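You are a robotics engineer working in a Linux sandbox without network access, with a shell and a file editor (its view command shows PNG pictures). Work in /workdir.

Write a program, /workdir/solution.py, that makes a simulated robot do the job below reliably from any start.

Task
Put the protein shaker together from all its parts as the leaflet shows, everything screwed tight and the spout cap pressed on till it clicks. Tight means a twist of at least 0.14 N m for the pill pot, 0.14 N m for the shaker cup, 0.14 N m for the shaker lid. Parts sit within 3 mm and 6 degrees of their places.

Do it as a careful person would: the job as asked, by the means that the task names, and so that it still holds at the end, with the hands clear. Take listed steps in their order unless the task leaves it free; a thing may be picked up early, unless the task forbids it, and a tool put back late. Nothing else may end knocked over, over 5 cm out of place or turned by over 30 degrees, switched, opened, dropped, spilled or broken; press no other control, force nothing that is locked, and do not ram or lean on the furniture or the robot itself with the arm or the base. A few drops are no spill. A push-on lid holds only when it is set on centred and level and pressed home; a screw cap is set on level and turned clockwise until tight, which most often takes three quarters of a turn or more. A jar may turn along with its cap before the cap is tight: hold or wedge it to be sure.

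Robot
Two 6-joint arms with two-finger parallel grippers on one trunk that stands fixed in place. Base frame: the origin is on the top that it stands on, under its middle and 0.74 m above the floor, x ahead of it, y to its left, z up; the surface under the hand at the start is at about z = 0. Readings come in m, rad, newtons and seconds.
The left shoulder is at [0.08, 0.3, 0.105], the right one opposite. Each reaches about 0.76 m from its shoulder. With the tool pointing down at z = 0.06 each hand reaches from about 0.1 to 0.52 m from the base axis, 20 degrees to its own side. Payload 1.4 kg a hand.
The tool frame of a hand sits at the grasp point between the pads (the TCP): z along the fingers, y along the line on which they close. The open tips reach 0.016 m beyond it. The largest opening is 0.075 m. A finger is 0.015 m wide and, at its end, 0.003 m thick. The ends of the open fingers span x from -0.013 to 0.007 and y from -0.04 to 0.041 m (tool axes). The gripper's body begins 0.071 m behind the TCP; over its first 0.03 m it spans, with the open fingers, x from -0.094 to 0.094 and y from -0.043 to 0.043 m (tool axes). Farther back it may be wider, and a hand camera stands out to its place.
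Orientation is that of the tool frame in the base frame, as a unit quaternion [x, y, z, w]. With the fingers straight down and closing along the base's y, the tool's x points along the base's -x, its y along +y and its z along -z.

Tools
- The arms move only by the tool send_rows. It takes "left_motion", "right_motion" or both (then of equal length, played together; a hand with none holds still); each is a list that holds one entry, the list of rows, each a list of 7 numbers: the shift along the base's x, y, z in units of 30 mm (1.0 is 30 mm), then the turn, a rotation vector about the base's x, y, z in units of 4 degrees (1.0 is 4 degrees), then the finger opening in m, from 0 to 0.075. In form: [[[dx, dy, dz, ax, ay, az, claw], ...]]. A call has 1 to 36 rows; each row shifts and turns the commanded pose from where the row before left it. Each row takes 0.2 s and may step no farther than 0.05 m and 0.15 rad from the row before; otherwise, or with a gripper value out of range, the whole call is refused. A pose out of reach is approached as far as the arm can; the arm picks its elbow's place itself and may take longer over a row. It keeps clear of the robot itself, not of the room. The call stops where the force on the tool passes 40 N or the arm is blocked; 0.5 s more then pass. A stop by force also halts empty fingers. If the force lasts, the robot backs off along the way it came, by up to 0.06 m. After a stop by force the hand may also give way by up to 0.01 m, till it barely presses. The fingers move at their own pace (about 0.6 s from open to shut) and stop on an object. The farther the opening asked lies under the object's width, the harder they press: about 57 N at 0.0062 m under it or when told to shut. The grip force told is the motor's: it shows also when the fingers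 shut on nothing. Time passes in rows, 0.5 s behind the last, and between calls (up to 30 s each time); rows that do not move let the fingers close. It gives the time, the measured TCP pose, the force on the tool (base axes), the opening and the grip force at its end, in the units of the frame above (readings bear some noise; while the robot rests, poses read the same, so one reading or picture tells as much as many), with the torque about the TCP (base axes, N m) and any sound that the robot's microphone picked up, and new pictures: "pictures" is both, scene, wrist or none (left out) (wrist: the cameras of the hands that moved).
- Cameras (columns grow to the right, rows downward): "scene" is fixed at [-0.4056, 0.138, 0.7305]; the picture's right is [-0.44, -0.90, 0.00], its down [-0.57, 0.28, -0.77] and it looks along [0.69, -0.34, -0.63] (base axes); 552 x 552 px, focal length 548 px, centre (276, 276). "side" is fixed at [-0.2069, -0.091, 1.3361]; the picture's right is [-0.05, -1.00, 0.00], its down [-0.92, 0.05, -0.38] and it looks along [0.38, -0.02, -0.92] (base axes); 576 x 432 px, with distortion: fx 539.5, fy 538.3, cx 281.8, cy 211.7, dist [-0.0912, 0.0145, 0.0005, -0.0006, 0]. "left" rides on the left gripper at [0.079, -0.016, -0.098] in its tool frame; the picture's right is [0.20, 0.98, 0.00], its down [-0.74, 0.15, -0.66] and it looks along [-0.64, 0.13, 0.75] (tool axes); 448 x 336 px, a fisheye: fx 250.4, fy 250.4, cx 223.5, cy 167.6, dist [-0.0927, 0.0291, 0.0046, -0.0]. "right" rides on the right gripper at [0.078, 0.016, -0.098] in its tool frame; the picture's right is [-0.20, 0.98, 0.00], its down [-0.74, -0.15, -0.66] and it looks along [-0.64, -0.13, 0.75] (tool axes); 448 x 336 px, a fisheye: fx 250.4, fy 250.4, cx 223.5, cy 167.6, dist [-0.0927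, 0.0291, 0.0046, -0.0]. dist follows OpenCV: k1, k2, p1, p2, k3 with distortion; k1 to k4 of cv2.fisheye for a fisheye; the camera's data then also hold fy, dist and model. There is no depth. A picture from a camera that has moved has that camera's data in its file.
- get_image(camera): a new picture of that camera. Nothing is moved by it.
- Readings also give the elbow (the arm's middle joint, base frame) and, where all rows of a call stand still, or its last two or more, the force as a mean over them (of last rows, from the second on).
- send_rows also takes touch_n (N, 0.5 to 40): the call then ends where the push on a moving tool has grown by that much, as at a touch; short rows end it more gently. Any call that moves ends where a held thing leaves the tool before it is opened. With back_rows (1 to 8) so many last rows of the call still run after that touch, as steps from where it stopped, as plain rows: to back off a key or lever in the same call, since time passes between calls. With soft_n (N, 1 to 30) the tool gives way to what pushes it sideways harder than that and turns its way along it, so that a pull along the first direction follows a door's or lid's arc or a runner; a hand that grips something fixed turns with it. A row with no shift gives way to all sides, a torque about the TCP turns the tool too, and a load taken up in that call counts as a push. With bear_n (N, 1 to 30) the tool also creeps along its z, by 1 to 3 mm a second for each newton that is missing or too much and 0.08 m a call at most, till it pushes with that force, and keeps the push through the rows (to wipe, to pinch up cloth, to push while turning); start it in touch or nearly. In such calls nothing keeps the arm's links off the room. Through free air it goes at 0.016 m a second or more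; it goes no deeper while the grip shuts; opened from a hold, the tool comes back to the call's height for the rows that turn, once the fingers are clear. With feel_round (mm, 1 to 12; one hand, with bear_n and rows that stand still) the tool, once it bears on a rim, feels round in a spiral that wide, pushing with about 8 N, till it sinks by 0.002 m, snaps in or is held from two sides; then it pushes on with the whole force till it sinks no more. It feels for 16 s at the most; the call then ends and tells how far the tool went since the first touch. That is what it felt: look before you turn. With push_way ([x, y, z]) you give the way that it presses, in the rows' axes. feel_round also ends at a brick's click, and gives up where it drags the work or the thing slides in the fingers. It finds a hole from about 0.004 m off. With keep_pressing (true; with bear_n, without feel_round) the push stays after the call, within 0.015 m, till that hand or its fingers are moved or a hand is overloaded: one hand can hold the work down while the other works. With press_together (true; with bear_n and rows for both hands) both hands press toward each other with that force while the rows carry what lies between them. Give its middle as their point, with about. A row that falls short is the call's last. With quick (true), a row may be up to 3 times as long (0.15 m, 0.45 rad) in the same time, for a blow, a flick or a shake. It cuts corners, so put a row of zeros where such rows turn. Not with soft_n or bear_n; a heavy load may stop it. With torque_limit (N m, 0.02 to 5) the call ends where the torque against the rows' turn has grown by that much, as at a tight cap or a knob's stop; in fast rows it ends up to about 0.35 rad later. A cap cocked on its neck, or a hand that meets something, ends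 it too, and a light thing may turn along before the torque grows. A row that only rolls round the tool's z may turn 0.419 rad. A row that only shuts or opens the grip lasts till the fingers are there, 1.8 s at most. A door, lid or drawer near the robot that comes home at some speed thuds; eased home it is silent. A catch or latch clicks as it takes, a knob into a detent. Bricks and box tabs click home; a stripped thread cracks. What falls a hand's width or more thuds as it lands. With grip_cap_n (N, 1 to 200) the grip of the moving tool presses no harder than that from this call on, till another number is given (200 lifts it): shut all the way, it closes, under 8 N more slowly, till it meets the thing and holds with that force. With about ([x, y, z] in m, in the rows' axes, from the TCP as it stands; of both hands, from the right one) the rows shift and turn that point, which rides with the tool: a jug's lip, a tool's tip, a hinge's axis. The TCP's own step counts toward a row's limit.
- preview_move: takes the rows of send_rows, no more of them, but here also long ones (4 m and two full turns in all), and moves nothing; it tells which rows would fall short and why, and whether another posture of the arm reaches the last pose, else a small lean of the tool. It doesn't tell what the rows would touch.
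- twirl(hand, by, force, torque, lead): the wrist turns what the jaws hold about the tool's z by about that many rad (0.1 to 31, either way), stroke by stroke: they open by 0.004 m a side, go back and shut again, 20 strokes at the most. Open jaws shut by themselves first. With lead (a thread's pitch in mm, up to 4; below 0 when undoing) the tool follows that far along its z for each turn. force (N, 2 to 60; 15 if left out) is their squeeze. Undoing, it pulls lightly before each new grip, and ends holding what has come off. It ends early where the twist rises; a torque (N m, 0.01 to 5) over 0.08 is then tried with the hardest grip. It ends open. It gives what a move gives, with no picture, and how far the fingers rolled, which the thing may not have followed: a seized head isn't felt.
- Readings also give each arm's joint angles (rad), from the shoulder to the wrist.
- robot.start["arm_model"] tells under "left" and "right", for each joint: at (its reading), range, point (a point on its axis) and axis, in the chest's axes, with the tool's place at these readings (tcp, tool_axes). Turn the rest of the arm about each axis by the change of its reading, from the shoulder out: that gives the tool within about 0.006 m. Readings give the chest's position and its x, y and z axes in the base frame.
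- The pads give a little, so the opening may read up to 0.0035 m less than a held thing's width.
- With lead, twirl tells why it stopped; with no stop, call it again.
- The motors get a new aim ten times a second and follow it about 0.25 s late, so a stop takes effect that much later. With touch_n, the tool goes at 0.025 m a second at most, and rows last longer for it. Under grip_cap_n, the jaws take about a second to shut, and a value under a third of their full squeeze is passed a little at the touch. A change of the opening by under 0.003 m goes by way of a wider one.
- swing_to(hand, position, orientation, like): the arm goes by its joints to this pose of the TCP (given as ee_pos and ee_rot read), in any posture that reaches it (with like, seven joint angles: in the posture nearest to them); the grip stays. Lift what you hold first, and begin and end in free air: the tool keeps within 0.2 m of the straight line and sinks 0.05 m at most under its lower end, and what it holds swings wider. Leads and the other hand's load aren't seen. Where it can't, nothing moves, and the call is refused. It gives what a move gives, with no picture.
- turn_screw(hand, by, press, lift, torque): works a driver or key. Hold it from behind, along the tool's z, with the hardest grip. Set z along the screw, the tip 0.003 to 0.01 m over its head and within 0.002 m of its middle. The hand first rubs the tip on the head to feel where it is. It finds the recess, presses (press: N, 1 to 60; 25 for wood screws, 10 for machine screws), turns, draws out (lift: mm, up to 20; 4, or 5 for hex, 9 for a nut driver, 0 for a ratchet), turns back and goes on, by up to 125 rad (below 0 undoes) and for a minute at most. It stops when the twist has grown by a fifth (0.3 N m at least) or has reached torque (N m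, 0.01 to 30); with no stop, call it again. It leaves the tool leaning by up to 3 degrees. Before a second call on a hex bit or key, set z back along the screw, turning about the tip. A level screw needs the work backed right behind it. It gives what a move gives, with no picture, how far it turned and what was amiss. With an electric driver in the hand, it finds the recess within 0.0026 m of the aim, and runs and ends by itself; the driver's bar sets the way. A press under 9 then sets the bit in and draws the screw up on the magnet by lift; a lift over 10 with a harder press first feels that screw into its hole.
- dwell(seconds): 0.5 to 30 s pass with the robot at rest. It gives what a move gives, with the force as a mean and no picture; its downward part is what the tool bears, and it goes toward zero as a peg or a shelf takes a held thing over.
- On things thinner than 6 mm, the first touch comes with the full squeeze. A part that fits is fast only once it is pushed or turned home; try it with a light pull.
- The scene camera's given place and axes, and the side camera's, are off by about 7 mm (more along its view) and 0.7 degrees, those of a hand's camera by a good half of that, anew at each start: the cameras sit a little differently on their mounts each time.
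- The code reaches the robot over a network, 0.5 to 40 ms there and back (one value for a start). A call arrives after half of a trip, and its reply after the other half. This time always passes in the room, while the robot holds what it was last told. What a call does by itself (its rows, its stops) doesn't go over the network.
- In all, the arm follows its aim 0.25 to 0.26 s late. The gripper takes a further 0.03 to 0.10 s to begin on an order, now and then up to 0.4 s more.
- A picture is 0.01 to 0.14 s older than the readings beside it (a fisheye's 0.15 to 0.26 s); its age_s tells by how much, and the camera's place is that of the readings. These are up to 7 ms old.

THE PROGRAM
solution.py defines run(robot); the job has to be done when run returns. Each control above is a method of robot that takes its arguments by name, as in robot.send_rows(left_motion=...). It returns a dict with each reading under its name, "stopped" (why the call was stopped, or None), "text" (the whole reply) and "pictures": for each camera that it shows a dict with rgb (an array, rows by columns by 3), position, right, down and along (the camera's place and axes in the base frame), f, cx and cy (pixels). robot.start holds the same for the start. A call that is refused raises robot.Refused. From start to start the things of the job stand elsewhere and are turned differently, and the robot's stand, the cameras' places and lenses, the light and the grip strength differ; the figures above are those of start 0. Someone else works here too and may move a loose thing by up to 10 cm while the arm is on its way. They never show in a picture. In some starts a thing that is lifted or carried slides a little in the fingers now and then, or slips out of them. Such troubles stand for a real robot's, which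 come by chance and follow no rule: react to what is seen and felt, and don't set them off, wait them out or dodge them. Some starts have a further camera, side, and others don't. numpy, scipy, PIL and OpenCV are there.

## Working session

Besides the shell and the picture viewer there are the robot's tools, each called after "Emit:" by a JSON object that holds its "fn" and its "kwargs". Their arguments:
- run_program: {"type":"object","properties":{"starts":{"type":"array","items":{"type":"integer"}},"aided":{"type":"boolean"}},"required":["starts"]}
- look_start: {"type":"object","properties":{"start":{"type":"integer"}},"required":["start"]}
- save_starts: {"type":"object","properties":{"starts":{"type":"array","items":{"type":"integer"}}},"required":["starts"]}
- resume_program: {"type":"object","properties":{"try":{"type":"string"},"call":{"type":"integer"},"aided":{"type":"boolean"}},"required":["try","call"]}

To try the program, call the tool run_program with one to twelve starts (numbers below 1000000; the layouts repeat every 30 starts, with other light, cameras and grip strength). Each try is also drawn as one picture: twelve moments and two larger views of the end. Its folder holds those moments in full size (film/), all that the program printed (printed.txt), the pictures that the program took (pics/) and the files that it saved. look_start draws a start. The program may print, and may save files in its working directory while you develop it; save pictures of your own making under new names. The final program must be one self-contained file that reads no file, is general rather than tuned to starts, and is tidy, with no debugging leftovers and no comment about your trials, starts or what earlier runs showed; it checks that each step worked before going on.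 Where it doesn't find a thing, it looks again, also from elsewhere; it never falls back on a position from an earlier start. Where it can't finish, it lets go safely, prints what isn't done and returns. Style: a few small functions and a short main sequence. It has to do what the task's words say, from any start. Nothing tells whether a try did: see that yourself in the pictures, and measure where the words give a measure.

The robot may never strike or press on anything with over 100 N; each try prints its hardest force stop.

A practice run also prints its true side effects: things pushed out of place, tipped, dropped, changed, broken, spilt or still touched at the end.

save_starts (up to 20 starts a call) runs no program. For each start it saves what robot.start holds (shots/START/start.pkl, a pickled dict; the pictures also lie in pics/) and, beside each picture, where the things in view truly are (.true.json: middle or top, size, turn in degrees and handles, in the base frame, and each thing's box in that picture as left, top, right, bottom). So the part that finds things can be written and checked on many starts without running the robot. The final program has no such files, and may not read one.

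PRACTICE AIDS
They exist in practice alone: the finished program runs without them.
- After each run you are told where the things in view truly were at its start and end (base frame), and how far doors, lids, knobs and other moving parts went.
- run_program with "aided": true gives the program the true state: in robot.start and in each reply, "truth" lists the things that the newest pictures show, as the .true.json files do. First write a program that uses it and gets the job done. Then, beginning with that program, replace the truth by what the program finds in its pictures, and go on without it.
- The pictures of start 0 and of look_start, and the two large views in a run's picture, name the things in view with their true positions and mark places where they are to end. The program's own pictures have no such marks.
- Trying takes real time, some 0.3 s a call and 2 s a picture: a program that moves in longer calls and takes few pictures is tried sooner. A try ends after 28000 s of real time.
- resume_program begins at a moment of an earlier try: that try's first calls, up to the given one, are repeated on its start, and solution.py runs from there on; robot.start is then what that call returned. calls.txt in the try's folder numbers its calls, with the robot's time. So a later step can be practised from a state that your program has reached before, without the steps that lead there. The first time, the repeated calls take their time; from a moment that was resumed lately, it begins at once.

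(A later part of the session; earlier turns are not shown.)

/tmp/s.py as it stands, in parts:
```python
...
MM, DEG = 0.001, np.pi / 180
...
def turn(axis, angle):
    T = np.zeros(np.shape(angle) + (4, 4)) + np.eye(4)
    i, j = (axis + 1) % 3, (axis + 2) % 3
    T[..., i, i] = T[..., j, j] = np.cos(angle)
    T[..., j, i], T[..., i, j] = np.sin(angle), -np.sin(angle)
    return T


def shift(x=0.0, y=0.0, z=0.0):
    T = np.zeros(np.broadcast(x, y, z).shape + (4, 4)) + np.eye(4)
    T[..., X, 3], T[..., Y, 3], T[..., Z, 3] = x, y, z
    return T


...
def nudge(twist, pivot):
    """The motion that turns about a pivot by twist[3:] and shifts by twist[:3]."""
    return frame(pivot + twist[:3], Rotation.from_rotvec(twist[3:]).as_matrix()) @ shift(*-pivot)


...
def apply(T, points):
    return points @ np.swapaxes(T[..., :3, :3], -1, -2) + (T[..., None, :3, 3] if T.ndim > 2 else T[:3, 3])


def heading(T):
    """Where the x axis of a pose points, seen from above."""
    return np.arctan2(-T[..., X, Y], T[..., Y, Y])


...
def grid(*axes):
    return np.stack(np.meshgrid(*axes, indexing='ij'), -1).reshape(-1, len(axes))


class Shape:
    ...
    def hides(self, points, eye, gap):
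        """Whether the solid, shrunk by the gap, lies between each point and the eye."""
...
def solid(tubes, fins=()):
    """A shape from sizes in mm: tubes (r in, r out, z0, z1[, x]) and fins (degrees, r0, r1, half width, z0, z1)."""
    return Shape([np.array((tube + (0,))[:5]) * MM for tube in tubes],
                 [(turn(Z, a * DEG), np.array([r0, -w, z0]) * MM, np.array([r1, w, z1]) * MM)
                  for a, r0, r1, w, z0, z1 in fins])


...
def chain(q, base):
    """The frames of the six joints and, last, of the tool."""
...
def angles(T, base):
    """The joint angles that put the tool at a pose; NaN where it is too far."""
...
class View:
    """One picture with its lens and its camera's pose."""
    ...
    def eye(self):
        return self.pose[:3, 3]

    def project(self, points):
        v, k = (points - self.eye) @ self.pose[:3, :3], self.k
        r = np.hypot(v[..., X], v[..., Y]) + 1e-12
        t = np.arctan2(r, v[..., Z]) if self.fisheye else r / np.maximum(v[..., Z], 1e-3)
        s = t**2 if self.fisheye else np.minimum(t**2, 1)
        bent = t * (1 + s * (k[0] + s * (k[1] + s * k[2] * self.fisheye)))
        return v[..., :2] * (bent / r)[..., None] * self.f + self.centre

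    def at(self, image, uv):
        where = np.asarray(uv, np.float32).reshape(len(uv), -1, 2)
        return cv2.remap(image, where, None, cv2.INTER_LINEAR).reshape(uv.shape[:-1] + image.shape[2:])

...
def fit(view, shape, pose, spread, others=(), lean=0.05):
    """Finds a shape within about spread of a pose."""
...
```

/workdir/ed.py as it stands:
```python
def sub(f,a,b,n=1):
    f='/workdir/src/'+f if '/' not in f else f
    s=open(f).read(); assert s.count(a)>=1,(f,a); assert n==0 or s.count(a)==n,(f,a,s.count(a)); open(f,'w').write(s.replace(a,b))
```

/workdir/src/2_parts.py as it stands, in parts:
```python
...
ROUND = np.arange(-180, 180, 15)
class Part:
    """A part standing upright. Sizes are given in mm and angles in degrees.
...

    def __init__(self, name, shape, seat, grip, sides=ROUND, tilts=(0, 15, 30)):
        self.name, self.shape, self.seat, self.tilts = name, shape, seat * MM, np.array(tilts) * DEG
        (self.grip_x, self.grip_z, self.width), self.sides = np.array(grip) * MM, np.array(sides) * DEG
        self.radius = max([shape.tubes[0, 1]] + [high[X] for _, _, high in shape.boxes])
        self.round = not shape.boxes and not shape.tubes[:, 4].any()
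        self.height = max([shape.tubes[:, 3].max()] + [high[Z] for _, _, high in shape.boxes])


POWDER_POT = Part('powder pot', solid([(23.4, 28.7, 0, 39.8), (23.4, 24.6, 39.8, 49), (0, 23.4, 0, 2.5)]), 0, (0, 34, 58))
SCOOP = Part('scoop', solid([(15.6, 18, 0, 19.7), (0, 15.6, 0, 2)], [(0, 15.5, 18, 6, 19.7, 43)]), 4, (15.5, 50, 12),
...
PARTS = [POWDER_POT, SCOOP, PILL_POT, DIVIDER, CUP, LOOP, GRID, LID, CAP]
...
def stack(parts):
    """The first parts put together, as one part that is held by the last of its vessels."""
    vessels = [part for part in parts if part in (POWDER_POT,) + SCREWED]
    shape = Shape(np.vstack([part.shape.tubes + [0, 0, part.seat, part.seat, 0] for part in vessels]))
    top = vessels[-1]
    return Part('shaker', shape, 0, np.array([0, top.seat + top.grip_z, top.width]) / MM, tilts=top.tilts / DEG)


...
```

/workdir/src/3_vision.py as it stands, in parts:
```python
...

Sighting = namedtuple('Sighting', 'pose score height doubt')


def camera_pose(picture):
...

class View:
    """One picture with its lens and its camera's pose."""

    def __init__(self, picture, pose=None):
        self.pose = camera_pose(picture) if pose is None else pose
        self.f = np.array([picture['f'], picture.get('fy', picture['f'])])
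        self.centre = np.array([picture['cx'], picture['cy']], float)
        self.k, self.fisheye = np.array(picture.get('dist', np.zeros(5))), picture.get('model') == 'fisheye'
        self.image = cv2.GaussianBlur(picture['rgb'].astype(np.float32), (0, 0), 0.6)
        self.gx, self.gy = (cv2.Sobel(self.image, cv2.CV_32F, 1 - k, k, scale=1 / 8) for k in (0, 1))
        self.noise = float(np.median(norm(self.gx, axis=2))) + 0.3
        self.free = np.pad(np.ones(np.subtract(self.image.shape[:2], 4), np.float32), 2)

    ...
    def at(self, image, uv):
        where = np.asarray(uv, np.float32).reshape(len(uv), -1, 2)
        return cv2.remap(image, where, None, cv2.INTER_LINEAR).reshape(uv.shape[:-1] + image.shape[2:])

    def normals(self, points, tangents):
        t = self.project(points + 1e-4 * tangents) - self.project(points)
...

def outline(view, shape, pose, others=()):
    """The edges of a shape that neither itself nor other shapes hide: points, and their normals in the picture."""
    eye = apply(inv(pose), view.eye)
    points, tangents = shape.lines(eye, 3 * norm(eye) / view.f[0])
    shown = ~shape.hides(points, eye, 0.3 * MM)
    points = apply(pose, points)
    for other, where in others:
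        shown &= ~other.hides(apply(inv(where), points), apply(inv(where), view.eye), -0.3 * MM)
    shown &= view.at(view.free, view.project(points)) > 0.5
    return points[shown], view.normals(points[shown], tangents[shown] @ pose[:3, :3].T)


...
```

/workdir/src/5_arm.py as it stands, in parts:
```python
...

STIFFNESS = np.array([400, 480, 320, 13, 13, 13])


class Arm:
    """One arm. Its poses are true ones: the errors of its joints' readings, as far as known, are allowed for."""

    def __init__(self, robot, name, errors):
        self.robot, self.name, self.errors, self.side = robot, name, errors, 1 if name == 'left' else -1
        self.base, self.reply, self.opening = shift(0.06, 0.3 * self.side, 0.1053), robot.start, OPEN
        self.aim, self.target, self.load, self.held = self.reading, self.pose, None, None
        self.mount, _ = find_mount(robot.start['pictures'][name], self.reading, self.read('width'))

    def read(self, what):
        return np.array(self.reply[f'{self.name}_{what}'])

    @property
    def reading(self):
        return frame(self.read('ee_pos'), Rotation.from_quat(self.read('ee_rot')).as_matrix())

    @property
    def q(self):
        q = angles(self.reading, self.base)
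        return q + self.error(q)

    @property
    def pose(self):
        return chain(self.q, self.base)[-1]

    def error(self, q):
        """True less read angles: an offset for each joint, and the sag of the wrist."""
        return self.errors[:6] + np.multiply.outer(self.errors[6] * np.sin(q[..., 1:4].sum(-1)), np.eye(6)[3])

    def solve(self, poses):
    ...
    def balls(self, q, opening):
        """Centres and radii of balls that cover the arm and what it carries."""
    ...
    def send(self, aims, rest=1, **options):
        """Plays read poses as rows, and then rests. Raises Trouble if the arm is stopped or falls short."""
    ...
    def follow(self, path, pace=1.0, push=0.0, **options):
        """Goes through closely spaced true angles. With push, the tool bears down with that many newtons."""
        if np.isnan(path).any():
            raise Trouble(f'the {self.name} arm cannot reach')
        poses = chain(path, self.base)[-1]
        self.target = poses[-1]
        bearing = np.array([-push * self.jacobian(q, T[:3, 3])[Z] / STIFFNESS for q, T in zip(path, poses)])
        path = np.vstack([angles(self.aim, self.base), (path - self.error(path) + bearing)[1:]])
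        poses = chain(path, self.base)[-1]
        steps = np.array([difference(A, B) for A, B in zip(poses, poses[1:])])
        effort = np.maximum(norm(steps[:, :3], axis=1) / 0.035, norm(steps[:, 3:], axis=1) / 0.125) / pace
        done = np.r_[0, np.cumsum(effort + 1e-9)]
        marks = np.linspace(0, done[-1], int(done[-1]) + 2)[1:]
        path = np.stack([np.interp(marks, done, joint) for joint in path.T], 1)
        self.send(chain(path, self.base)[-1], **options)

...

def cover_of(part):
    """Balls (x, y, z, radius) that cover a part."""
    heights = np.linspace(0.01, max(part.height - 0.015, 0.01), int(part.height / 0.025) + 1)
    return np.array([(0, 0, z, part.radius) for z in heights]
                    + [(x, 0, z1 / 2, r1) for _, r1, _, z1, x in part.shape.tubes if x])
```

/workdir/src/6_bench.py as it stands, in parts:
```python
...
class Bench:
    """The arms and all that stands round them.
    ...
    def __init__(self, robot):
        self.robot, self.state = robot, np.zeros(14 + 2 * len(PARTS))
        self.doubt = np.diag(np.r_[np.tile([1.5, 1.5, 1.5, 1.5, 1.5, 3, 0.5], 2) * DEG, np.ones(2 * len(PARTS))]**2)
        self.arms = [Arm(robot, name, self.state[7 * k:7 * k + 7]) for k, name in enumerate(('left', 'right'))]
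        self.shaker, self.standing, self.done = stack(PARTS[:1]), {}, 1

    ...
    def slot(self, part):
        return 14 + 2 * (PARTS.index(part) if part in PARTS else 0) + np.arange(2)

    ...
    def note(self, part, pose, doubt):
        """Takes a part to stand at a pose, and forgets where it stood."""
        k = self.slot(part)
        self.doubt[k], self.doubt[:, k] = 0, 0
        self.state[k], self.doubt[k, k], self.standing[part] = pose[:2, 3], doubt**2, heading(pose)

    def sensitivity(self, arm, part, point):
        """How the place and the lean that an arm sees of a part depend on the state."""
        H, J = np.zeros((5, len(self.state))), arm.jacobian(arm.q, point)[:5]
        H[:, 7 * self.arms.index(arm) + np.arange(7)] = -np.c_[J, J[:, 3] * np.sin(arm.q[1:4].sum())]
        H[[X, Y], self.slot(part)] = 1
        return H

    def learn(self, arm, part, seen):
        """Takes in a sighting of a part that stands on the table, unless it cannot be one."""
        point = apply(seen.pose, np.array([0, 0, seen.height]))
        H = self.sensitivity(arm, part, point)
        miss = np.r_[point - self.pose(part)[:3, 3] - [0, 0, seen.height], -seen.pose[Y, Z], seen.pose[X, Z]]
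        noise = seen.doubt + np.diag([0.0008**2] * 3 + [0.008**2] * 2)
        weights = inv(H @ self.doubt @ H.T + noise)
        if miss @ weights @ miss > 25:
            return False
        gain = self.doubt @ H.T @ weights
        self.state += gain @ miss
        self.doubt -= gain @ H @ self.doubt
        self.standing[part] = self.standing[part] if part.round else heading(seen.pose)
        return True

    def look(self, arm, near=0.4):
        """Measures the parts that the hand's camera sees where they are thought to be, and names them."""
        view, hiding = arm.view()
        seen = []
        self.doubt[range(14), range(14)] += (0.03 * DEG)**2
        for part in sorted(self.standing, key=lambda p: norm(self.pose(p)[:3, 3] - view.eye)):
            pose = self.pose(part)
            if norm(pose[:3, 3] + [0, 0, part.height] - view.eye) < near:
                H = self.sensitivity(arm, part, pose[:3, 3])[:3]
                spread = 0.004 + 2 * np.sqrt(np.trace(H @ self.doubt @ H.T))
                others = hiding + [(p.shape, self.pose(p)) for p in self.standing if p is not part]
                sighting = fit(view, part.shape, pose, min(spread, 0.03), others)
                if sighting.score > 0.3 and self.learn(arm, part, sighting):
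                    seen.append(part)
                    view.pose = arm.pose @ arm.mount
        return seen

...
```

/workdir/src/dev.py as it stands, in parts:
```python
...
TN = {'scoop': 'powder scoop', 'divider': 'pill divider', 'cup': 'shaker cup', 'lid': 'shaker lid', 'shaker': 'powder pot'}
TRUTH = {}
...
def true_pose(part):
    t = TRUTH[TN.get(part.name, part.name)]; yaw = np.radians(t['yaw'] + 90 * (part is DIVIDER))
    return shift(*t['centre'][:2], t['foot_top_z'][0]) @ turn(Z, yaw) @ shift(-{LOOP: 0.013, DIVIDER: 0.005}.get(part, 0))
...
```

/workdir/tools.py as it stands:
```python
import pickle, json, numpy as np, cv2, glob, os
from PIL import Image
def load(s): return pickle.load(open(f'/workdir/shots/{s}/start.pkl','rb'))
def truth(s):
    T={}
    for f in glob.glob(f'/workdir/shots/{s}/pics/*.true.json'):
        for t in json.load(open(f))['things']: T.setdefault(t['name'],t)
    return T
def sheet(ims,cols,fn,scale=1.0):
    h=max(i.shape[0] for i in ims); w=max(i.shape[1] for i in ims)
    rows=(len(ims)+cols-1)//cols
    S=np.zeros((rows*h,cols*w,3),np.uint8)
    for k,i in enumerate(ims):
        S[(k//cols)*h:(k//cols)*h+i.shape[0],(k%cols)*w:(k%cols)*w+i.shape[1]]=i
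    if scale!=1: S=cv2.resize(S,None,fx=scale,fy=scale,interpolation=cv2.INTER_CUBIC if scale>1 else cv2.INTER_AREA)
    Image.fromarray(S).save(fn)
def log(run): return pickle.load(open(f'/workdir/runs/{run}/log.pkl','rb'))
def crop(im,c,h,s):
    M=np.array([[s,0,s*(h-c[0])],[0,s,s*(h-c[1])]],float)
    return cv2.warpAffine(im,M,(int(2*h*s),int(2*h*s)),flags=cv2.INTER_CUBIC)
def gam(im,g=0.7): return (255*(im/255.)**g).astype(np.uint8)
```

```bash
cd /workdir && python3 - <<'E'
from ed import sub
sub('5_arm.py','''STIFFNESS = np.array([400, 480, 320, 13, 13, 13])
''','''STIFFNESS = np.array([400, 480, 320, 13, 13, 13])

# An arm's errors, as expected and their spread: six joints, the sag of the wrist, the base's place and its lean.
ERRORS = np.r_[np.array([0, 0.5, 0.3, 0, 0, 0, 0.8]) * DEG, 0, 0, 0, 0, -0.9 * DEG]
ERROR_SPREAD = np.r_[np.array([0.5, 0.7, 0.7, 2, 2, 4, 0.3]) * DEG, 0.009, 0.006, 0.003, 0.4 * DEG, 0.4 * DEG]
''')
sub('5_arm.py',"self.base, self.reply, self.opening = shift(","self.plinth, self.reply, self.opening = shift(")
sub('5_arm.py','''    @property
    def q(self):
        q = angles(self.reading, self.base)
''','''    @property
    def base(self):
        return self.plinth @ nudge(np.r_[self.errors[7:], 0], np.zeros(3))

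    @property
    def q(self):
        q = angles(self.reading, self.plinth)
''')
sub('5_arm.py','''        """True less read angles: an offset for each joint, and the sag of the wrist."""
        return self.errors[:6] + np.multiply.outer(self.errors[6] * np.sin(q[..., 1:4].sum(-1)), np.eye(6)[3])
''','''        """True less read angles."""
        return self.errors[:6] + self.errors[6] * sag(q)
''')
sub('5_arm.py','''        path = np.vstack([angles(self.aim, self.base), (path - self.error(path) + bearing)[1:]])
        poses = chain(path, self.base)[-1]
''','''        path = np.vstack([angles(self.aim, self.plinth), (path - self.error(path) + bearing)[1:]])
        poses = chain(path, self.plinth)[-1]
''')
sub('5_arm.py',"self.send(chain(path, self.base)[-1], **options)","self.send(chain(path, self.plinth)[-1], **options)")
sub('5_arm.py','''def cover_of(part):''','''def sag(q):
    """How the joints of the wrist give way to the weight of the hand."""
    pitch, swing, shares = q[..., 1:4].sum(-1), q[..., 4], np.zeros_like(q)
    shares[..., 3], shares[..., 4] = np.sin(pitch) * np.cos(swing), 0.55 * np.cos(pitch) * np.sin(swing)
    return shares


def cover_of(part):''')
sub('6_bench.py','''        self.robot, self.state = robot, np.zeros(14 + 2 * len(PARTS))
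        self.doubt = np.diag(np.r_[np.tile([1.5, 1.5, 1.5, 1.5, 1.5, 3, 0.5], 2) * DEG, np.ones(2 * len(PARTS))]**2)
        self.arms = [Arm(robot, name, self.state[7 * k:7 * k + 7]) for k, name in enumerate(('left', 'right'))]
''','''        self.robot, self.state = robot, np.r_[ERRORS, ERRORS, np.zeros(2 * len(PARTS))]
        self.doubt = np.diag(np.r_[ERROR_SPREAD, ERROR_SPREAD, np.ones(2 * len(PARTS))]**2)
        self.arms = [Arm(robot, 'left', self.state[:12]), Arm(robot, 'right', self.state[12:24])]
''')
sub('6_bench.py',"return 14 + 2 *","return 24 + 2 *")
sub('6_bench.py','''        H[:, 7 * self.arms.index(arm) + np.arange(7)] = -np.c_[J, J[:, 3] * np.sin(arm.q[1:4].sum())]
''','''        base = np.eye(5)
        base[:3, 3:] = np.cross(np.eye(3)[:2], point - arm.base[:3, 3]).T
        H[:, 12 * self.arms.index(arm) + np.arange(12)] = -np.c_[J, J @ sag(arm.q), base]
''')
sub('6_bench.py','''        noise = seen.doubt + np.diag([0.0008**2] * 3 + [0.008**2] * 2)
''','''        ray = np.r_[point - apply(arm.pose, arm.mount[:3, 3]), 0, 0]
        noise = seen.doubt + np.outer(ray, ray) * 0.015**2 + np.diag([(0.0045 * norm(ray))**2] * 3 + [0.015**2] * 2)
''')
sub('6_bench.py',"self.doubt[range(14), range(14)] += (0.03 * DEG)**2","self.doubt[range(24), range(24)] += (0.01 * np.tile(ERROR_SPREAD, 2))**2")
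E
cat > ekf.py <<'E'
# feeds the recorded wrist pictures to Bench.look
import sys; from tools import *
REPLAY=True
exec(''.join(open(f).read() for f in sorted(glob.glob('src/[1-6]_*.py')))); run=None; exec(open('src/dev.py').read())
class R0: pass
for run in sys.argv[1:]:
    L=log(run); r=R0(); r.start=L[0][2]; b=Bench(r); TRUTH.clear(); TRUTH.update({t['name']:t for t in r.start['truth']}); rng=np.random.default_rng(0); n=0
    for p in [b.shaker]+PARTS[1:]:
        if TN.get(p.name,p.name) in TRUTH: b.note(p,shift(*rng.normal(0,0.006,2))@true_pose(p),0.012)
    for k,(_,kw,rep) in enumerate(L):
        for arm in b.arms: arm.reply=rep
        for arm in b.arms:
            if k and arm.name in (rep.get('pictures') or {}):
                r.send_rows=lambda **kw:rep; seen=b.look(arm); n+=1
                if n in (12,) or k>=len(L)-3:
                    E=np.array([(b.pose(p)-true_pose(p))[:2,3] for p in b.standing])*1e3; print(run,k,'mean',E.mean(0),'dev',norm(E-E.mean(0),axis=1))
                    for a in b.arms: print('    ',np.degrees(a.errors[:7]),a.errors[7:10]*1e3,np.degrees(a.errors[10:]))
        if 'meet' in rep['text']:
            (A,ra),(B,rb)=[a.balls(angles(a.reading,a.plinth),0.075) for a in b.arms]
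            A,B=apply(b.arms[0].plinth@inv(b.arms[0].base),A),apply(b.arms[1].plinth@inv(b.arms[1].base),B)
            G=cdist(A,B)-ra[:,None]-rb; print('   meet',k,G.min(),np.unravel_index(G.argmin(),G.shape),b.arms[0].reading[:3,3]*1e3,b.arms[1].reading[:3,3]*1e3)
E
(python3 ekf.py 014_start9 015_start3 015_start4 > /tmp/1 & python3 ekf.py 015_start12 014_start0 >/tmp/2; wait); cat /tmp/1 /tmp/2
```

```text
014_start9 27 mean [-0.1  2.6] dev [ 2.2 10.2  0.6  3.1  2.8  0.7  3.3  2.4  1.9]
     [-0.3  0.2 -0.  -2.2 -2.6 -0.1  0.8] [-14.5  -1.1   0.7] [ 0.1 -1.2]
     [-0.2  1.   0.3  0.5 -1.6  5.6  0.4] [ 1.9 -6.5  1.7] [-0.1 -1.2]
   meet 49 0.011637323195620893 (np.int64(27), np.int64(10)) [235.2 231.  235.1] [266.8 112.1  87.8]
   meet 50 0.010547271729242573 (np.int64(27), np.int64(10)) [235.2 230.9 235.1] [265.8 103.3  99.6]
014_start9 72 mean [-0.7  2.3] dev [1.1 3.7 0.3 0.7 0.6 0.2 0.9 0.9 0.4]
     [-0.3  1.3 -0.  -2.8 -2.5 -0.2  0.6] [-12.9  -1.4   2.3] [-0.1 -1.3]
     [-0.2  1.4  0.   0.6 -1.6  5.3  0.5] [ 3.5 -5.4  2. ] [-0.1 -1.3]
015_start3 27 mean [-4.3 -1.6] dev [1.  1.4 1.8 3.3 1.1 1.3 0.8 1.5 1.6]
     [ 0.7  0.2  0.6  1.4  2.6 -4.4  0.6] [ 5.3  7.1 -0.8] [-0.3 -0.5]
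     [-0.6  1.1  0.5  1.6 -1.9  3.   0.6] [ 3.3 -5.4  0.5] [-0.3 -1.6]
015_start3 77 mean [-4.4 -1.5] dev [0.8 1.5 1.  1.8 0.3 0.6 0.4 1.3 1.3]
     [ 0.5  0.3  0.7  1.2  2.6 -4.6  0.5] [ 6.1  6.7 -0.6] [-0.2 -0.4]
     [-0.6  1.4 -0.3  2.1 -2.   2.9  0.6] [ 2.7 -5.2 -1.5] [-0.4 -1.4]
015_start4 27 mean [-2.7 -1.5] dev [0.8 2.3 1.6 2.6 3.4 2.8 0.6 1.7 1.5]
     [0.1 0.9 0.4 2.  1.  0.6 0.5] [4.7 1.2 0.9] [ 0.1 -1.4]
     [ 0.   0.4 -0.1 -0.1  0.1 -3.5  0.9] [-4.2  0.4 -0.1] [-0.  -0.9]
015_start4 81 mean [-2.7 -1.9] dev [0.4 1.7 1.4 2.2 2.1 1.7 0.3 1.1 1. ]
     [0.  1.5 0.3 1.5 1.2 0.5 0.4] [4.7 2.9 2. ] [ 0.1 -1.4]
     [ 0.1  0.7 -0.3 -0.1  0.1 -3.6  0.8] [-4.3 -0.6 -0.7] [-0.  -0.8]
015_start12 27 mean [-2.2 -1. ] dev [2.5 0.7 0.1 2.1 4.1 0.5 1.6 1.2 1.1]
     [ 0.   0.6 -0.3 -1.5 -0.6 -0.5  0.7] [-11.1  -0.1   1.9] [-0.2 -0.5]
     [-0.1  0.8  0.4  2.  -1.  -5.2  1. ] [9.1 0.6 1.1] [ 0.  -0.8]
   meet 72 0.017439985101115975 (np.int64(27), np.int64(10)) [238.7 237.9 236.7] [263.6 142.3  87.2]
   meet 75 0.01570834100326477 (np.int64(25), np.int64(10)) [238.7 237.9 236.7] [241.9 151.2  76. ]
015_start12 79 mean [-2.2 -1.1] dev [1.  0.1 1.3 1.1 1.2 0.3 1.1 0.7 0.9]
     [ 0.   0.7 -0.1 -1.7 -0.4 -0.4  0.7] [-9.7 -0.1  1.8] [-0.1 -0.5]
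     [-0.2  1.  -0.1  2.2 -0.9 -5.1  0.7] [7.5 0.5 0.5] [-0.1 -0.8]
014_start0 27 mean [-3.6 -1.2] dev [1.1 1.5 0.3 1.4 2.1 0.4 0.2 0.6 0.7]
     [-0.5  0.9  0.2 -0.7 -1.5  0.7  0.7] [-4.8 -0.6  0.4] [ 0. -1.]
     [ 0.1  0.5  0.5  3.2  1.2 -2.2  0.7] [10.   1.6 -1.6] [ 0.1 -1. ]
014_start0 79 mean [-3.8 -1.1] dev [0.6 1.2 0.  1.  1.3 0.1 0.2 0.7 0.6]
     [-0.5  1.   0.2 -0.6 -1.3  0.5  0.7] [-4.3 -1.   1.5] [ 0.3 -1.1]
     [ 0.1  0.6 -0.1  3.6  1.3 -2.2  0.5] [10.2  1.4 -4. ] [ 0.  -0.9]
```

```bash
cd /workdir && cat > col.py <<'E'
from tools import *
exec(''.join(open(f).read() for f in sorted(glob.glob('src/[1235]_*.py')))); run=None; exec(open('src/dev.py').read()); np.set_printoptions(precision=2)
C={p:[] for p in PARTS}; TB=[]; ims=[]
for s in range(30):
    st=load(s); TRUTH.clear(); TRUTH.update(truth(s))
    for c in ('scene','side','left','right'):
        v=View(st['pictures'][c]); px=v.image[::3,::3].reshape(-1,3)+4; l=np.log(px); a,b=l[:,0]-l[:,1],l[:,2]-l[:,1]
        g=(a<-0.1)&(a>-0.5)&(b<-0.04)&(b>-0.35)&(px[:,1]>40); tb=np.median(px[g],0); TB.append(np.r_[np.log(tb[[0,2]]/tb[1]),tb[1],g.mean()])
        if c in('left','right'): continue
        for p in PARTS:
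            f=fit(v,p.shape,true_pose(p),0.025,lean=0.01)
            if f.score<0.33: continue
            P=apply(f.pose,grid(*[np.arange(-0.06,0.06,0.002)]*2,[p.height/2])+0); eye=apply(inv(f.pose),v.eye)
            Q=grid(*[np.arange(-0.15,0.15,0.002)]*2,[0.]); Q=Q[p.shape.hides(Q,eye,0.0008)]
            x=np.log(v.at(v.image,v.project(apply(f.pose,Q)))+4)-np.log(tb)
            if len(x): C[p].append(np.percentile(np.c_[x[:,0]-x[:,1],x[:,2]-x[:,1],x.max(1)],[20,50,80],axis=0))
TB=np.array(TB); print('table',np.percentile(TB,[0,5,50,95,100],axis=0).T)
for p in PARTS:
    c=np.array(C[p]); print(p.name,len(c),*[f'\n   {n} lo{np.percentile(c[:,0,k],[10,50])} med{np.percentile(c[:,1,k],[5,25,50,75,95])} hi{np.percentile(c[:,2,k],[50,90])}' for k,n in enumerate(('r','b','v'))])
E
python3 col.py
```

```text
table [[ -0.33  -0.27  -0.21  -0.15  -0.12]
 [ -0.18  -0.14  -0.1   -0.05  -0.04]
 [ 42.48  63.57  93.79 122.63 142.72]
 [  0.     0.     0.37   0.56   0.59]]
powder pot 59 
   r lo[-0.07  0.01] med[-0.01  0.09  0.11  0.14  0.17] hi[0.17 0.19] 
   b lo[0.02 0.05] med[0.07 0.09 0.11 0.13 0.23] hi[0.16 0.2 ] 
   v lo[-2.   -1.39] med[-1.44 -1.19 -0.87 -0.52  0.09] hi[-0.65  0.19]
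scoop 54 
   r lo[-0.87 -0.66] med[-0.6  -0.51 -0.43 -0.2   0.08] hi[-0.3   0.02] 
   b lo[0.33 0.44] med[0.28 0.47 0.54 0.58 0.64] hi[0.7  0.81] 
   v lo[-0.48 -0.12] med[-0.27 -0.02  0.11  0.3   0.55] hi[0.3  0.56]
pill pot 55 
   r lo[0.55 0.7 ] med[0.56 0.73 0.79 0.84 0.88] hi[0.84 1.03] 
   b lo[-1.52 -0.84] med[-1.12 -0.96 -0.6  -0.44 -0.15] hi[-0.5  -0.13] 
   v lo[-0.11  0.24] med[0.14 0.32 0.47 0.58 0.75] hi[0.6  0.74]
divider 54 
   r lo[0.04 0.1 ] med[0.05 0.12 0.14 0.15 0.17] hi[0.18 0.2 ] 
   b lo[0.01 0.04] med[0.03 0.05 0.06 0.07 0.17] hi[0.07 0.11] 
   v lo[-0.5   0.16] med[-0.21  0.15  0.38  0.51  0.79] hi[0.73 0.91]
cup 50 
   r lo[-1.15 -0.93] med[-0.94 -0.8  -0.69 -0.49 -0.31] hi[-0.49 -0.07] 
   b lo[0.03 0.05] med[0.04 0.07 0.08 0.1  0.21] hi[0.1  0.15] 
   v lo[-0.82 -0.56] med[-0.55 -0.36 -0.2  -0.11  0.35] hi[-0.02  0.34]
carry loop 46 
   r lo[0.36 0.74] med[0.47 0.61 0.91 1.07 1.23] hi[1.13 1.38] 
   b lo[-0.06  0.  ] med[-0.02  0.    0.01  0.03  0.14] hi[0.03 0.1 ] 
   v lo[-0.54  0.07] med[-0.03  0.18  0.33  0.4   0.55] hi[0.45 0.66]
mixing grid 57 
   r lo[0.19 0.24] med[0.21 0.23 0.27 0.31 0.33] hi[0.32 0.36] 
   b lo[-1.33 -0.98] med[-0.93 -0.71 -0.55 -0.38 -0.2 ] hi[-0.44 -0.22] 
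   v lo[0.07 0.37] med[0.26 0.46 0.59 0.67 1.04] hi[0.71 0.89]
lid 49 
   r lo[0.   0.08] med[0.06 0.14 0.15 0.16 0.17] hi[0.17 0.19] 
   b lo[0.05 0.08] med[0.08 0.1  0.13 0.14 0.26] hi[0.15 0.18] 
   v lo[-1.64 -0.92] med[-1.03 -0.66 -0.54 -0.22  0.27] hi[-0.48  0.24]
spout cap 56 
   r lo[0.51 0.61] med[0.51 0.64 0.73 0.78 0.81] hi[0.77 0.84] 
   b lo[-1.2  -0.91] med[-1.03 -0.89 -0.73 -0.44 -0.16] hi[-0.5  -0.22] 
   v lo[-0.29  0.27] med[0.42 0.78 0.9  0.97 1.17] hi[0.98 1.14]
```

```bash
cd /workdir && python3 - <<'E'
from ed import sub
sub('2_parts.py','''    def __init__(self, name, shape, seat, grip, sides=ROUND, tilts=(0, 15, 30)):
        self.name, self.shape, self.seat, self.tilts = name, shape, seat * MM, np.array(tilts) * DEG
''','''    def __init__(self, name, colour, shape, seat, grip, sides=ROUND, tilts=(0, 15, 30)):
        self.name, self.colour, self.shape, self.seat, self.tilts = name, colour, shape, seat * MM, np.array(tilts) * DEG
''')
s=open('src/2_parts.py').read()
a=s.index("POWDER_POT = "); b=s.index("PARTS = ")
s=s[:a]+'''POWDER_POT = Part('powder pot', 'black', solid([(23.4, 28.7, 0, 39.8), (23.4, 24.6, 39.8, 49), (0, 23.4, 0, 2.5)]),
                  0, (0, 34, 58))
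SCOOP = Part('scoop', 'blue', solid([(16, 17.6, 0, 20), (0, 16, 0, 1.2)], [(0, 15.8, 18, 5.9, 20, 43.3)]),
             4, (16, 50, 12), sides=(0, 180), tilts=(0, 15))
PILL_POT = Part('pill pot', 'orange', solid([(22.8, 29, 0, 28.2), (22.8, 24.5, 28.2, 37.5), (0, 22.8, 0, 12)]),
                40, (0, 22, 58), tilts=(0, 15))
DIVIDER = Part('divider', 'white', solid([(0, 6, 0, 24.3)], [(a, 6, 22, 1, 0, 13) for a in (0, 120, 240)]),
               51.5, (0, 32.5, 12), tilts=(0, 15))
CUP = Part('cup', 'teal', solid([(23.9, 28.9, 0, 144.2), (23.9, 24.9, 144.2, 161.8), (20.9, 23.9, 150.3, 153.3)]),
           68, (0, 128, 58), tilts=(20, 30, 40))
LOOP = Part('carry loop', 'red', solid([(25.7, 29.5, 0, 7.1), (10.7, 14.5, 0, 7.1, 41.3)]),
            212, (0, 19.5, 59), sides=(-30, -15, 0, 15, 30, 150, 165, 180, 195, 210), tilts=(22, 30, 40))
GRID = Part('mixing grid', 'yellow', solid([(19.1, 22.1, 0, 4.5), (0, 5.7, 0, 19.5)]),
            221.4, (0, 25.5, 11.5), tilts=(25, 32, 40))
LID = Part('lid', 'black', solid([(8.7, 28.7, 0, 14.3), (8.7, 10.6, 14.3, 32)]), 220, (0, 35, 22), tilts=(28, 34, 40))
CAP = Part('spout cap', 'orange', solid([(0, 14.9, 0, 19.5)]), 234, (0, 24, 30), tilts=(28, 34, 40))
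'''+s[b:]
s=s.replace("return Part('shaker', shape, 0, np.array([0, top.seat + top.grip_z, top.width]) / MM, tilts=top.tilts / DEG)",
"grip = np.array([0, top.seat + top.grip_z, top.width]) / MM\n    return Part('shaker', top.colour, shape, 0, grip, tilts=top.tilts / DEG)")
open('src/2_parts.py','w').write(s)
sub('3_vision.py','''class View:
''','''def ramp(value, zero, one):
    return np.clip((value - zero) / (one - zero), 0, 1)


def colour_maps(image):
    """For each colour, how much each pixel looks like it, from 0 to 1."""
    light = np.log(image + 4)
    chroma = light[..., 0] - light[..., 1] + 0.04 + 1j * (light[..., 2] - light[..., 1])
    strength = np.abs(chroma)

    def hue(angle, within):
        return ramp(np.abs(np.angle(chroma * np.exp(-1j * angle * DEG))) / DEG, within + 8, within)

    maps = {name: hue(angle, within) * ramp(strength, least, least + 0.12) for name, angle, within, least in
            (('red', -5, 15, 0.2), ('orange', -48, 16, 0.25), ('yellow', -80, 12, 0.2), ('teal', 180, 14, 0.25),
             ('blue', 130, 28, 0.2))}
    maps['green'] = hue(-150, 25) * ramp(strength, 0.05, 0.1) * ramp(strength, 0.5, 0.4)
    shade = light.max(-1) - np.average(light[..., 1], weights=maps['green'] * ramp(light[..., 1], 3.5, 4.2) + 1e-3)
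    grey = ramp(strength, 0.25, 0.15) * (1 - maps['green'])
    maps['black'] = np.maximum(grey * ramp(shade, 0.4, 0.1), ramp(shade, -0.5, -0.9) * ramp(strength, 0.5, 0.35))
    maps['white'] = grey * ramp(shade, -0.3, 0.2)
    maps['paper'] = grey * ramp(shade, 0.15, 0.45)
    maps['green'] *= ramp(shade, -1.1, -0.8)
    return {name: values.astype(np.float32) for name, values in maps.items()}


class View:
''')
sub('3_vision.py',"        self.free = np.pad(","        self.colours = colour_maps(self.image)\n        self.free = np.pad(")
E
cat > t.py <<'E'
from tools import *
exec(''.join(open(f).read() for f in sorted(glob.glob('src/[1235]_*.py'))))
COL=dict(red=(255,0,0),orange=(255,140,0),yellow=(255,255,0),teal=(0,200,200),blue=(0,0,255),green=(0,90,0),black=(120,0,120),paper=(255,255,255))
ims=[]
for pic in [load(17)['pictures']['side'],load(21)['pictures']['scene'],load(5)['pictures']['side'],load(13)['pictures']['scene'],log('015_start3')[19][2]['pictures']['right']]:
    v=View(pic); ims+=[gam(pic['rgb']),np.clip(sum(v.colours[k][...,None]*np.array(c) for k,c in COL.items())+v.colours['white'][...,None]*60,0,255).astype(np.uint8)]
sheet(ims[::2]+ims[1::2],5,'v/a.png',0.68)
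E
python3 t.py
```

```text
(no output)
```

View /workdir/v/a.png

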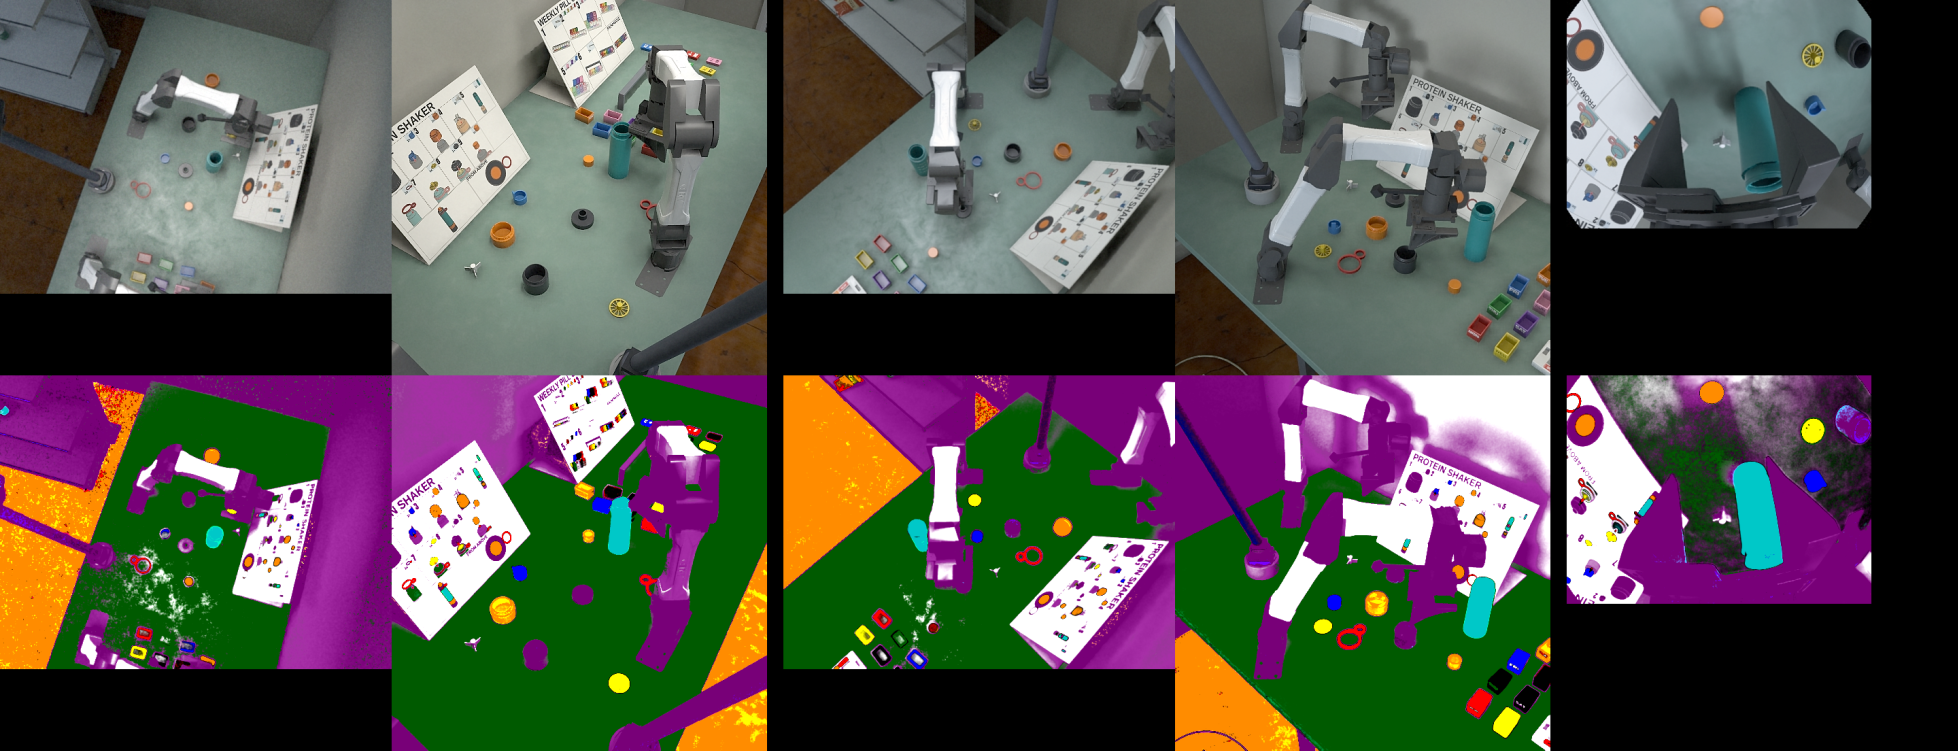

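```bash
cd /workdir && python3 - <<'E'
from ed import sub
sub('3_vision.py','''    chroma = light[..., 0] - light[..., 1] + 0.04 + 1j * (light[..., 2] - light[..., 1])
    strength = np.abs(chroma)
''','''    chroma = light[..., 0] - light[..., 1] + 0.04 + 1j * (light[..., 2] - light[..., 1])
    table = (np.abs(chroma - TABLE) < 0.12) & (chroma.real < -0.08) & (light[..., 1] > 3.7)
    if table.mean() > 0.03:
        chroma += TABLE - np.median(chroma.real[table]) - 1j * np.median(chroma.imag[table])
    strength = np.abs(chroma)
''')
sub('3_vision.py',"Sighting = namedtuple('Sighting', 'pose score height doubt')\n","Sighting = namedtuple('Sighting', 'pose score height doubt')\nTABLE = -0.17 - 0.1j  # the table's green, as the logarithms of red and blue over green\n")
E
cat > src/4_finding.py <<'E'

# ---------------------------------------------------------------- finding things anywhere on the table

CELL = 0.005
MAP_X, MAP_Y = np.arange(-0.1, 0.85, CELL), np.arange(-0.75, 0.75, CELL)
MAP = grid(MAP_X, MAP_Y, [0.0]).reshape(len(MAP_X), len(MAP_Y), 3)
LEAFLET = np.array([(0, 0.21, 0), (0, -0.21, 0), (0.13, -0.21, 0.265), (0.13, 0.21, 0.265)])


def disc(radius):
    size = 2 * round(radius / CELL) + 1
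    kernel = cv2.getStructuringElement(cv2.MORPH_ELLIPSE, (size, size))
    return kernel / kernel.sum()


def seen_from_above(view, colour, height):
    """A map of where a level plane is seen in a colour."""
    uv = view.project(MAP + [0, 0, height])
    return view.at(view.colours[colour] * view.free, uv)


def contrast(view, part, pose, others=()):
    """How much more of the part's colour there is within its outline than round it."""
    middle, reach = np.array([0, 0, part.height / 2]), np.hypot(part.reach, part.height / 2) + 0.006
    eye = apply(inv(pose), view.eye)
    axes, across = np.linalg.svd((middle - eye)[None])[2], np.linspace(-reach, reach, 40)
    plane = middle + grid([0.0], across, across) @ axes
    behind = eye + (plane - eye) * (1 + reach / norm(middle - eye))
    inside = part.shape.hides(behind, eye, 0).reshape(40, 40)
    around = cv2.dilate(inside.astype(np.uint8), np.ones((7, 7))).astype(bool) & ~inside
    points = apply(pose, eye + (plane - eye) * (1 - 0.5 * reach / norm(middle - eye)))
    shown = unhidden(view, points, others).reshape(40, 40)
    if (inside & shown).sum() < 0.4 * inside.sum() or not (around & shown).any():
        return 0.0
    colour = view.at(view.colours[part.colour], view.project(points)).reshape(40, 40)
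    return (colour[inside & shown].mean() - colour[around & shown].mean()) * ((inside & shown).sum() / inside.sum())**0.5


def turned_to_fit(view, part, pose, others):
    """Of all headings of a part that is not round, the one that the picture bears out best."""
    def support(T):
        points, normals = outline(view, part.shape, T, others)
        return view.support(points, normals, near).max() if len(points) > 12 else 0

    near = grid(*[np.linspace(-0.012, 0.012, 9)] * 2, [0.0])
    return pose if part.round else max(pose @ turn(Z, ROUND * DEG), key=support)


def candidates(view, part, others=(), wanted=1.0):
    """Places where a picture shows something like a part, each with its likeness. wanted is a map of where to look."""
    low, high = (seen_from_above(view, part.colour, share * part.height) for share in (0.3, 0.7))
    blobs = cv2.filter2D(np.minimum(low, high), -1, disc(part.radius))
    blobs = (blobs - cv2.filter2D(np.minimum(low, high), -1, disc(2 * part.radius))) * wanted
    found = []
    for _ in range(4):
        peak = np.unravel_index(blobs.argmax(), blobs.shape)
        if blobs[peak] < 0.06:
            break
        blobs[norm(MAP - MAP[peak], axis=-1) < 0.04] = 0
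        seen = fit(view, part.shape, turned_to_fit(view, part, shift(*MAP[peak]), others), 0.014, others, lean=0.03)
        middle = apply(seen.pose, np.array([0, 0, seen.height]))
        stretch = (view.eye[Z] - seen.height) / (view.eye[Z] - middle[Z])
        place = view.eye + (middle - view.eye) * stretch
        likeness = seen.score * contrast(view, part, seen.pose, others) * np.exp(-((stretch - 1) / 0.1)**2)
        found.append((likeness, shift(*place[:2]) @ turn(Z, heading(seen.pose))))
    return found


def leaflet_support(views, poses):
    """How well pictures show a leaflet at each pose: paper within its outline, none beside, bare table before it."""
    def sample(colour, up, along):
        u, a = grid(up, along).T
        points = apply(poses, np.outer(u, LEAFLET[3] - LEAFLET[0]) * np.where(u < 0, [[1], [0], [0]], 1).T
                       + np.outer(a, LEAFLET[0]))
        uv = view.project(points)
        return (view.at(colour * view.free, uv)).mean(1)

    total, wide, high = 0, np.linspace(-0.9, 0.9, 7), np.linspace(0.1, 0.9, 5)
    for view in views:
        paper, green = (cv2.blur(view.colours[name], (5, 5)) for name in ('paper', 'green'))
        facing = (apply(inv(poses), view.eye[None])[:, 0] @ [-0.265, 0, 0.13]) > 0
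        total += facing * (sample(paper, high, wide) + sample(paper - green, [0.05], wide)
                           + sample(green - paper, [-0.15], wide) + sample(paper, [0.95], wide) - sample(paper, [1.07], wide)
                           + sample(paper, high, [-0.93, 0.93]) - sample(paper, high, [-1.08, 1.08]))
    return total


def find_leaflet(views):
    """The pose of the middle of the leaflet's lower edge, x pointing into it."""
    x, y, angle = grid(np.arange(0.2, 0.7, 0.02), np.arange(-0.4, 0.6, 0.02), np.arange(-30, 121, 5) * DEG).T
    poses = shift(x, y) @ turn(Z, angle)
    best = poses[np.argmax(leaflet_support(views, poses))]
    x, y, angle = grid(*[np.linspace(-0.024, 0.024, 13)] * 2, np.arange(-6, 7) * DEG).T
    poses = best @ shift(x, y) @ turn(Z, angle)
    support = leaflet_support(views, poses)
    return poses[support.argmax()], support.max()
E
python3 - <<'E'
from ed import sub
sub('3_vision.py','''    shown = ~shape.hides(points, eye, 0.3 * MM)
    points = apply(pose, points)
    for other, where in others:
        shown &= ~other.hides(apply(inv(where), points), apply(inv(where), view.eye), -0.3 * MM)
    shown &= view.at(view.free, view.project(points)) > 0.5
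''','''    shown = ~shape.hides(points, eye, 0.3 * MM)
    points = apply(pose, points)
    shown &= unhidden(view, points, others)
''')
sub('3_vision.py','''def outline(view''','''def unhidden(view, points, others):
    """Which points are in the picture and not behind other shapes."""
    shown = view.at(view.free, view.project(points)) > 0.5
    for other, where in others:
        shown &= ~other.hides(apply(inv(where), points), apply(inv(where), view.eye), -0.3 * MM)
    return shown


def outline(view''')
sub('3_vision.py','''        where = np.asarray(uv, np.float32).reshape(len(uv), -1, 2)
        return cv2.remap(image, where, None, cv2.INTER_LINEAR).reshape(uv.shape[:-1] + image.shape[2:])
''','''        where = np.asarray(uv, np.float32).reshape(len(uv), -1, 2)
        values = [cv2.remap(image, where[k:k + 30000], None, cv2.INTER_LINEAR) for k in range(0, len(uv), 30000)]
        return np.concatenate(values).reshape(uv.shape[:-1] + image.shape[2:])
''')
sub('2_parts.py',"        self.round =","        self.reach = max(self.radius, (shape.tubes[:, 1] + shape.tubes[:, 4]).max())\n        self.round =")
E
cat > t.py <<'E'
from tools import *; import sys,time
exec(''.join(open(f).read() for f in sorted(glob.glob('src/[1-5]_*.py')))); np.set_printoptions(precision=0,suppress=True)
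ims=[]
for s in range(30):
    st=load(s); T=truth(s); t0=time.time(); out=[]
    V={c:View(st['pictures'][c]) for c in ('scene','side','left','right')}
    for cams in (('scene','side'),('scene',)):
        P,sc=find_leaflet([V[c] for c in cams]); out.append('%.2f'%sc)
        if 'leaflet' in T:
            t=T['leaflet']; G=shift(*t['centre'][:2])@turn(Z,np.radians(t['yaw']+90))@shift(-0.0965); D=inv(G)@P; out+=[D[:2,3]*1e3,round(np.degrees(heading(D)))]
    print(s,*out,'%.1fs'%(time.time()-t0))
    im=gam(st['pictures']['scene']['rgb']).copy(); cv2.polylines(im,[V['scene'].project(apply(P,LEAFLET)).astype(np.int32)],True,(255,0,0),3); ims.append(im)
sheet(ims,10,'v/a.png',0.35)
E
python3 t.py
```

```text
0 7.58 [14.  7.] 0 4.29 [-6. 12.] 1 0.9s
1 7.71 [ 8. -1.] 3 3.99 [ 0. 20.] 1 0.8s
2 7.14 [ 4. 12.] -1 3.51 [-15.  22.] 1 0.8s
3 6.35 [12. 14.] 2 4.12 [ 8. 26.] 3 0.8s
4 6.51 [4. 3.] 0 3.50 [14.  9.] 1 0.8s
5 5.79 [  2. -13.] -1 2.59 [-9. -7.] -3 0.8s
6 8.10 4.64 0.8s
7 4.35 [ 3. 14.] -4 3.06 [23. 20.] 0 0.8s
8 6.56 [ 3. -8.] 0 4.69 [-5. -8.] 0 0.8s
9 6.18 [16. 10.] -1 2.79 [16. 14.] 1 0.8s
10 6.99 [10. -1.] 0 3.01 [-2.  7.] 1 0.8s
11 6.58 [20.  6.] -4 3.29 [-16.  14.] 1 0.8s
12 6.36 [1. 5.] 1 2.96 [1. 2.] 2 0.8s
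13 7.38 [-1.  5.] -1 3.23 [-25. -19.] 1 0.8s
14 6.33 [12.  1.] 0 3.53 [-3. 15.] 1 0.8s
15 7.74 [12. -1.] 0 4.11 [4. 7.] 0 0.9s
16 5.95 [ -9. -10.] 1 2.90 [ 7. -2.] 0 0.8s
17 6.70 3.41 0.8s
18 8.22 [ 3. 11.] 2 4.15 [ 7. 11.] 2 0.8s
19 7.14 [5. 9.] -2 2.97 [-1. 28.] -3 0.8s
20 7.19 [-2.  5.] -1 2.74 [-2.  5.] 0 0.8s
21 8.37 4.24 0.9s
22 6.16 [12. -9.] 0 3.41 [ 36. -39.] -1 0.8s
23 8.11 4.43 0.8s
24 7.91 [1. 5.] 0 3.49 [0. 1.] 0 0.8s
25 7.10 [  8. 680.] -3 3.38 [ -4. 673.] 0 0.8s
26 6.82 [14.  9.] -1 3.14 [10.  5.] 0 0.8s
27 8.55 [15. -9.] 0 4.61 [ 6. -9.] 0 0.8s
28 2.81 [-35.  25.] -1 2.82 [-35.  25.] -1 0.8s
29 7.80 [ 3. 10.] 0 3.51 [-1.  2.] -1 0.8s
```

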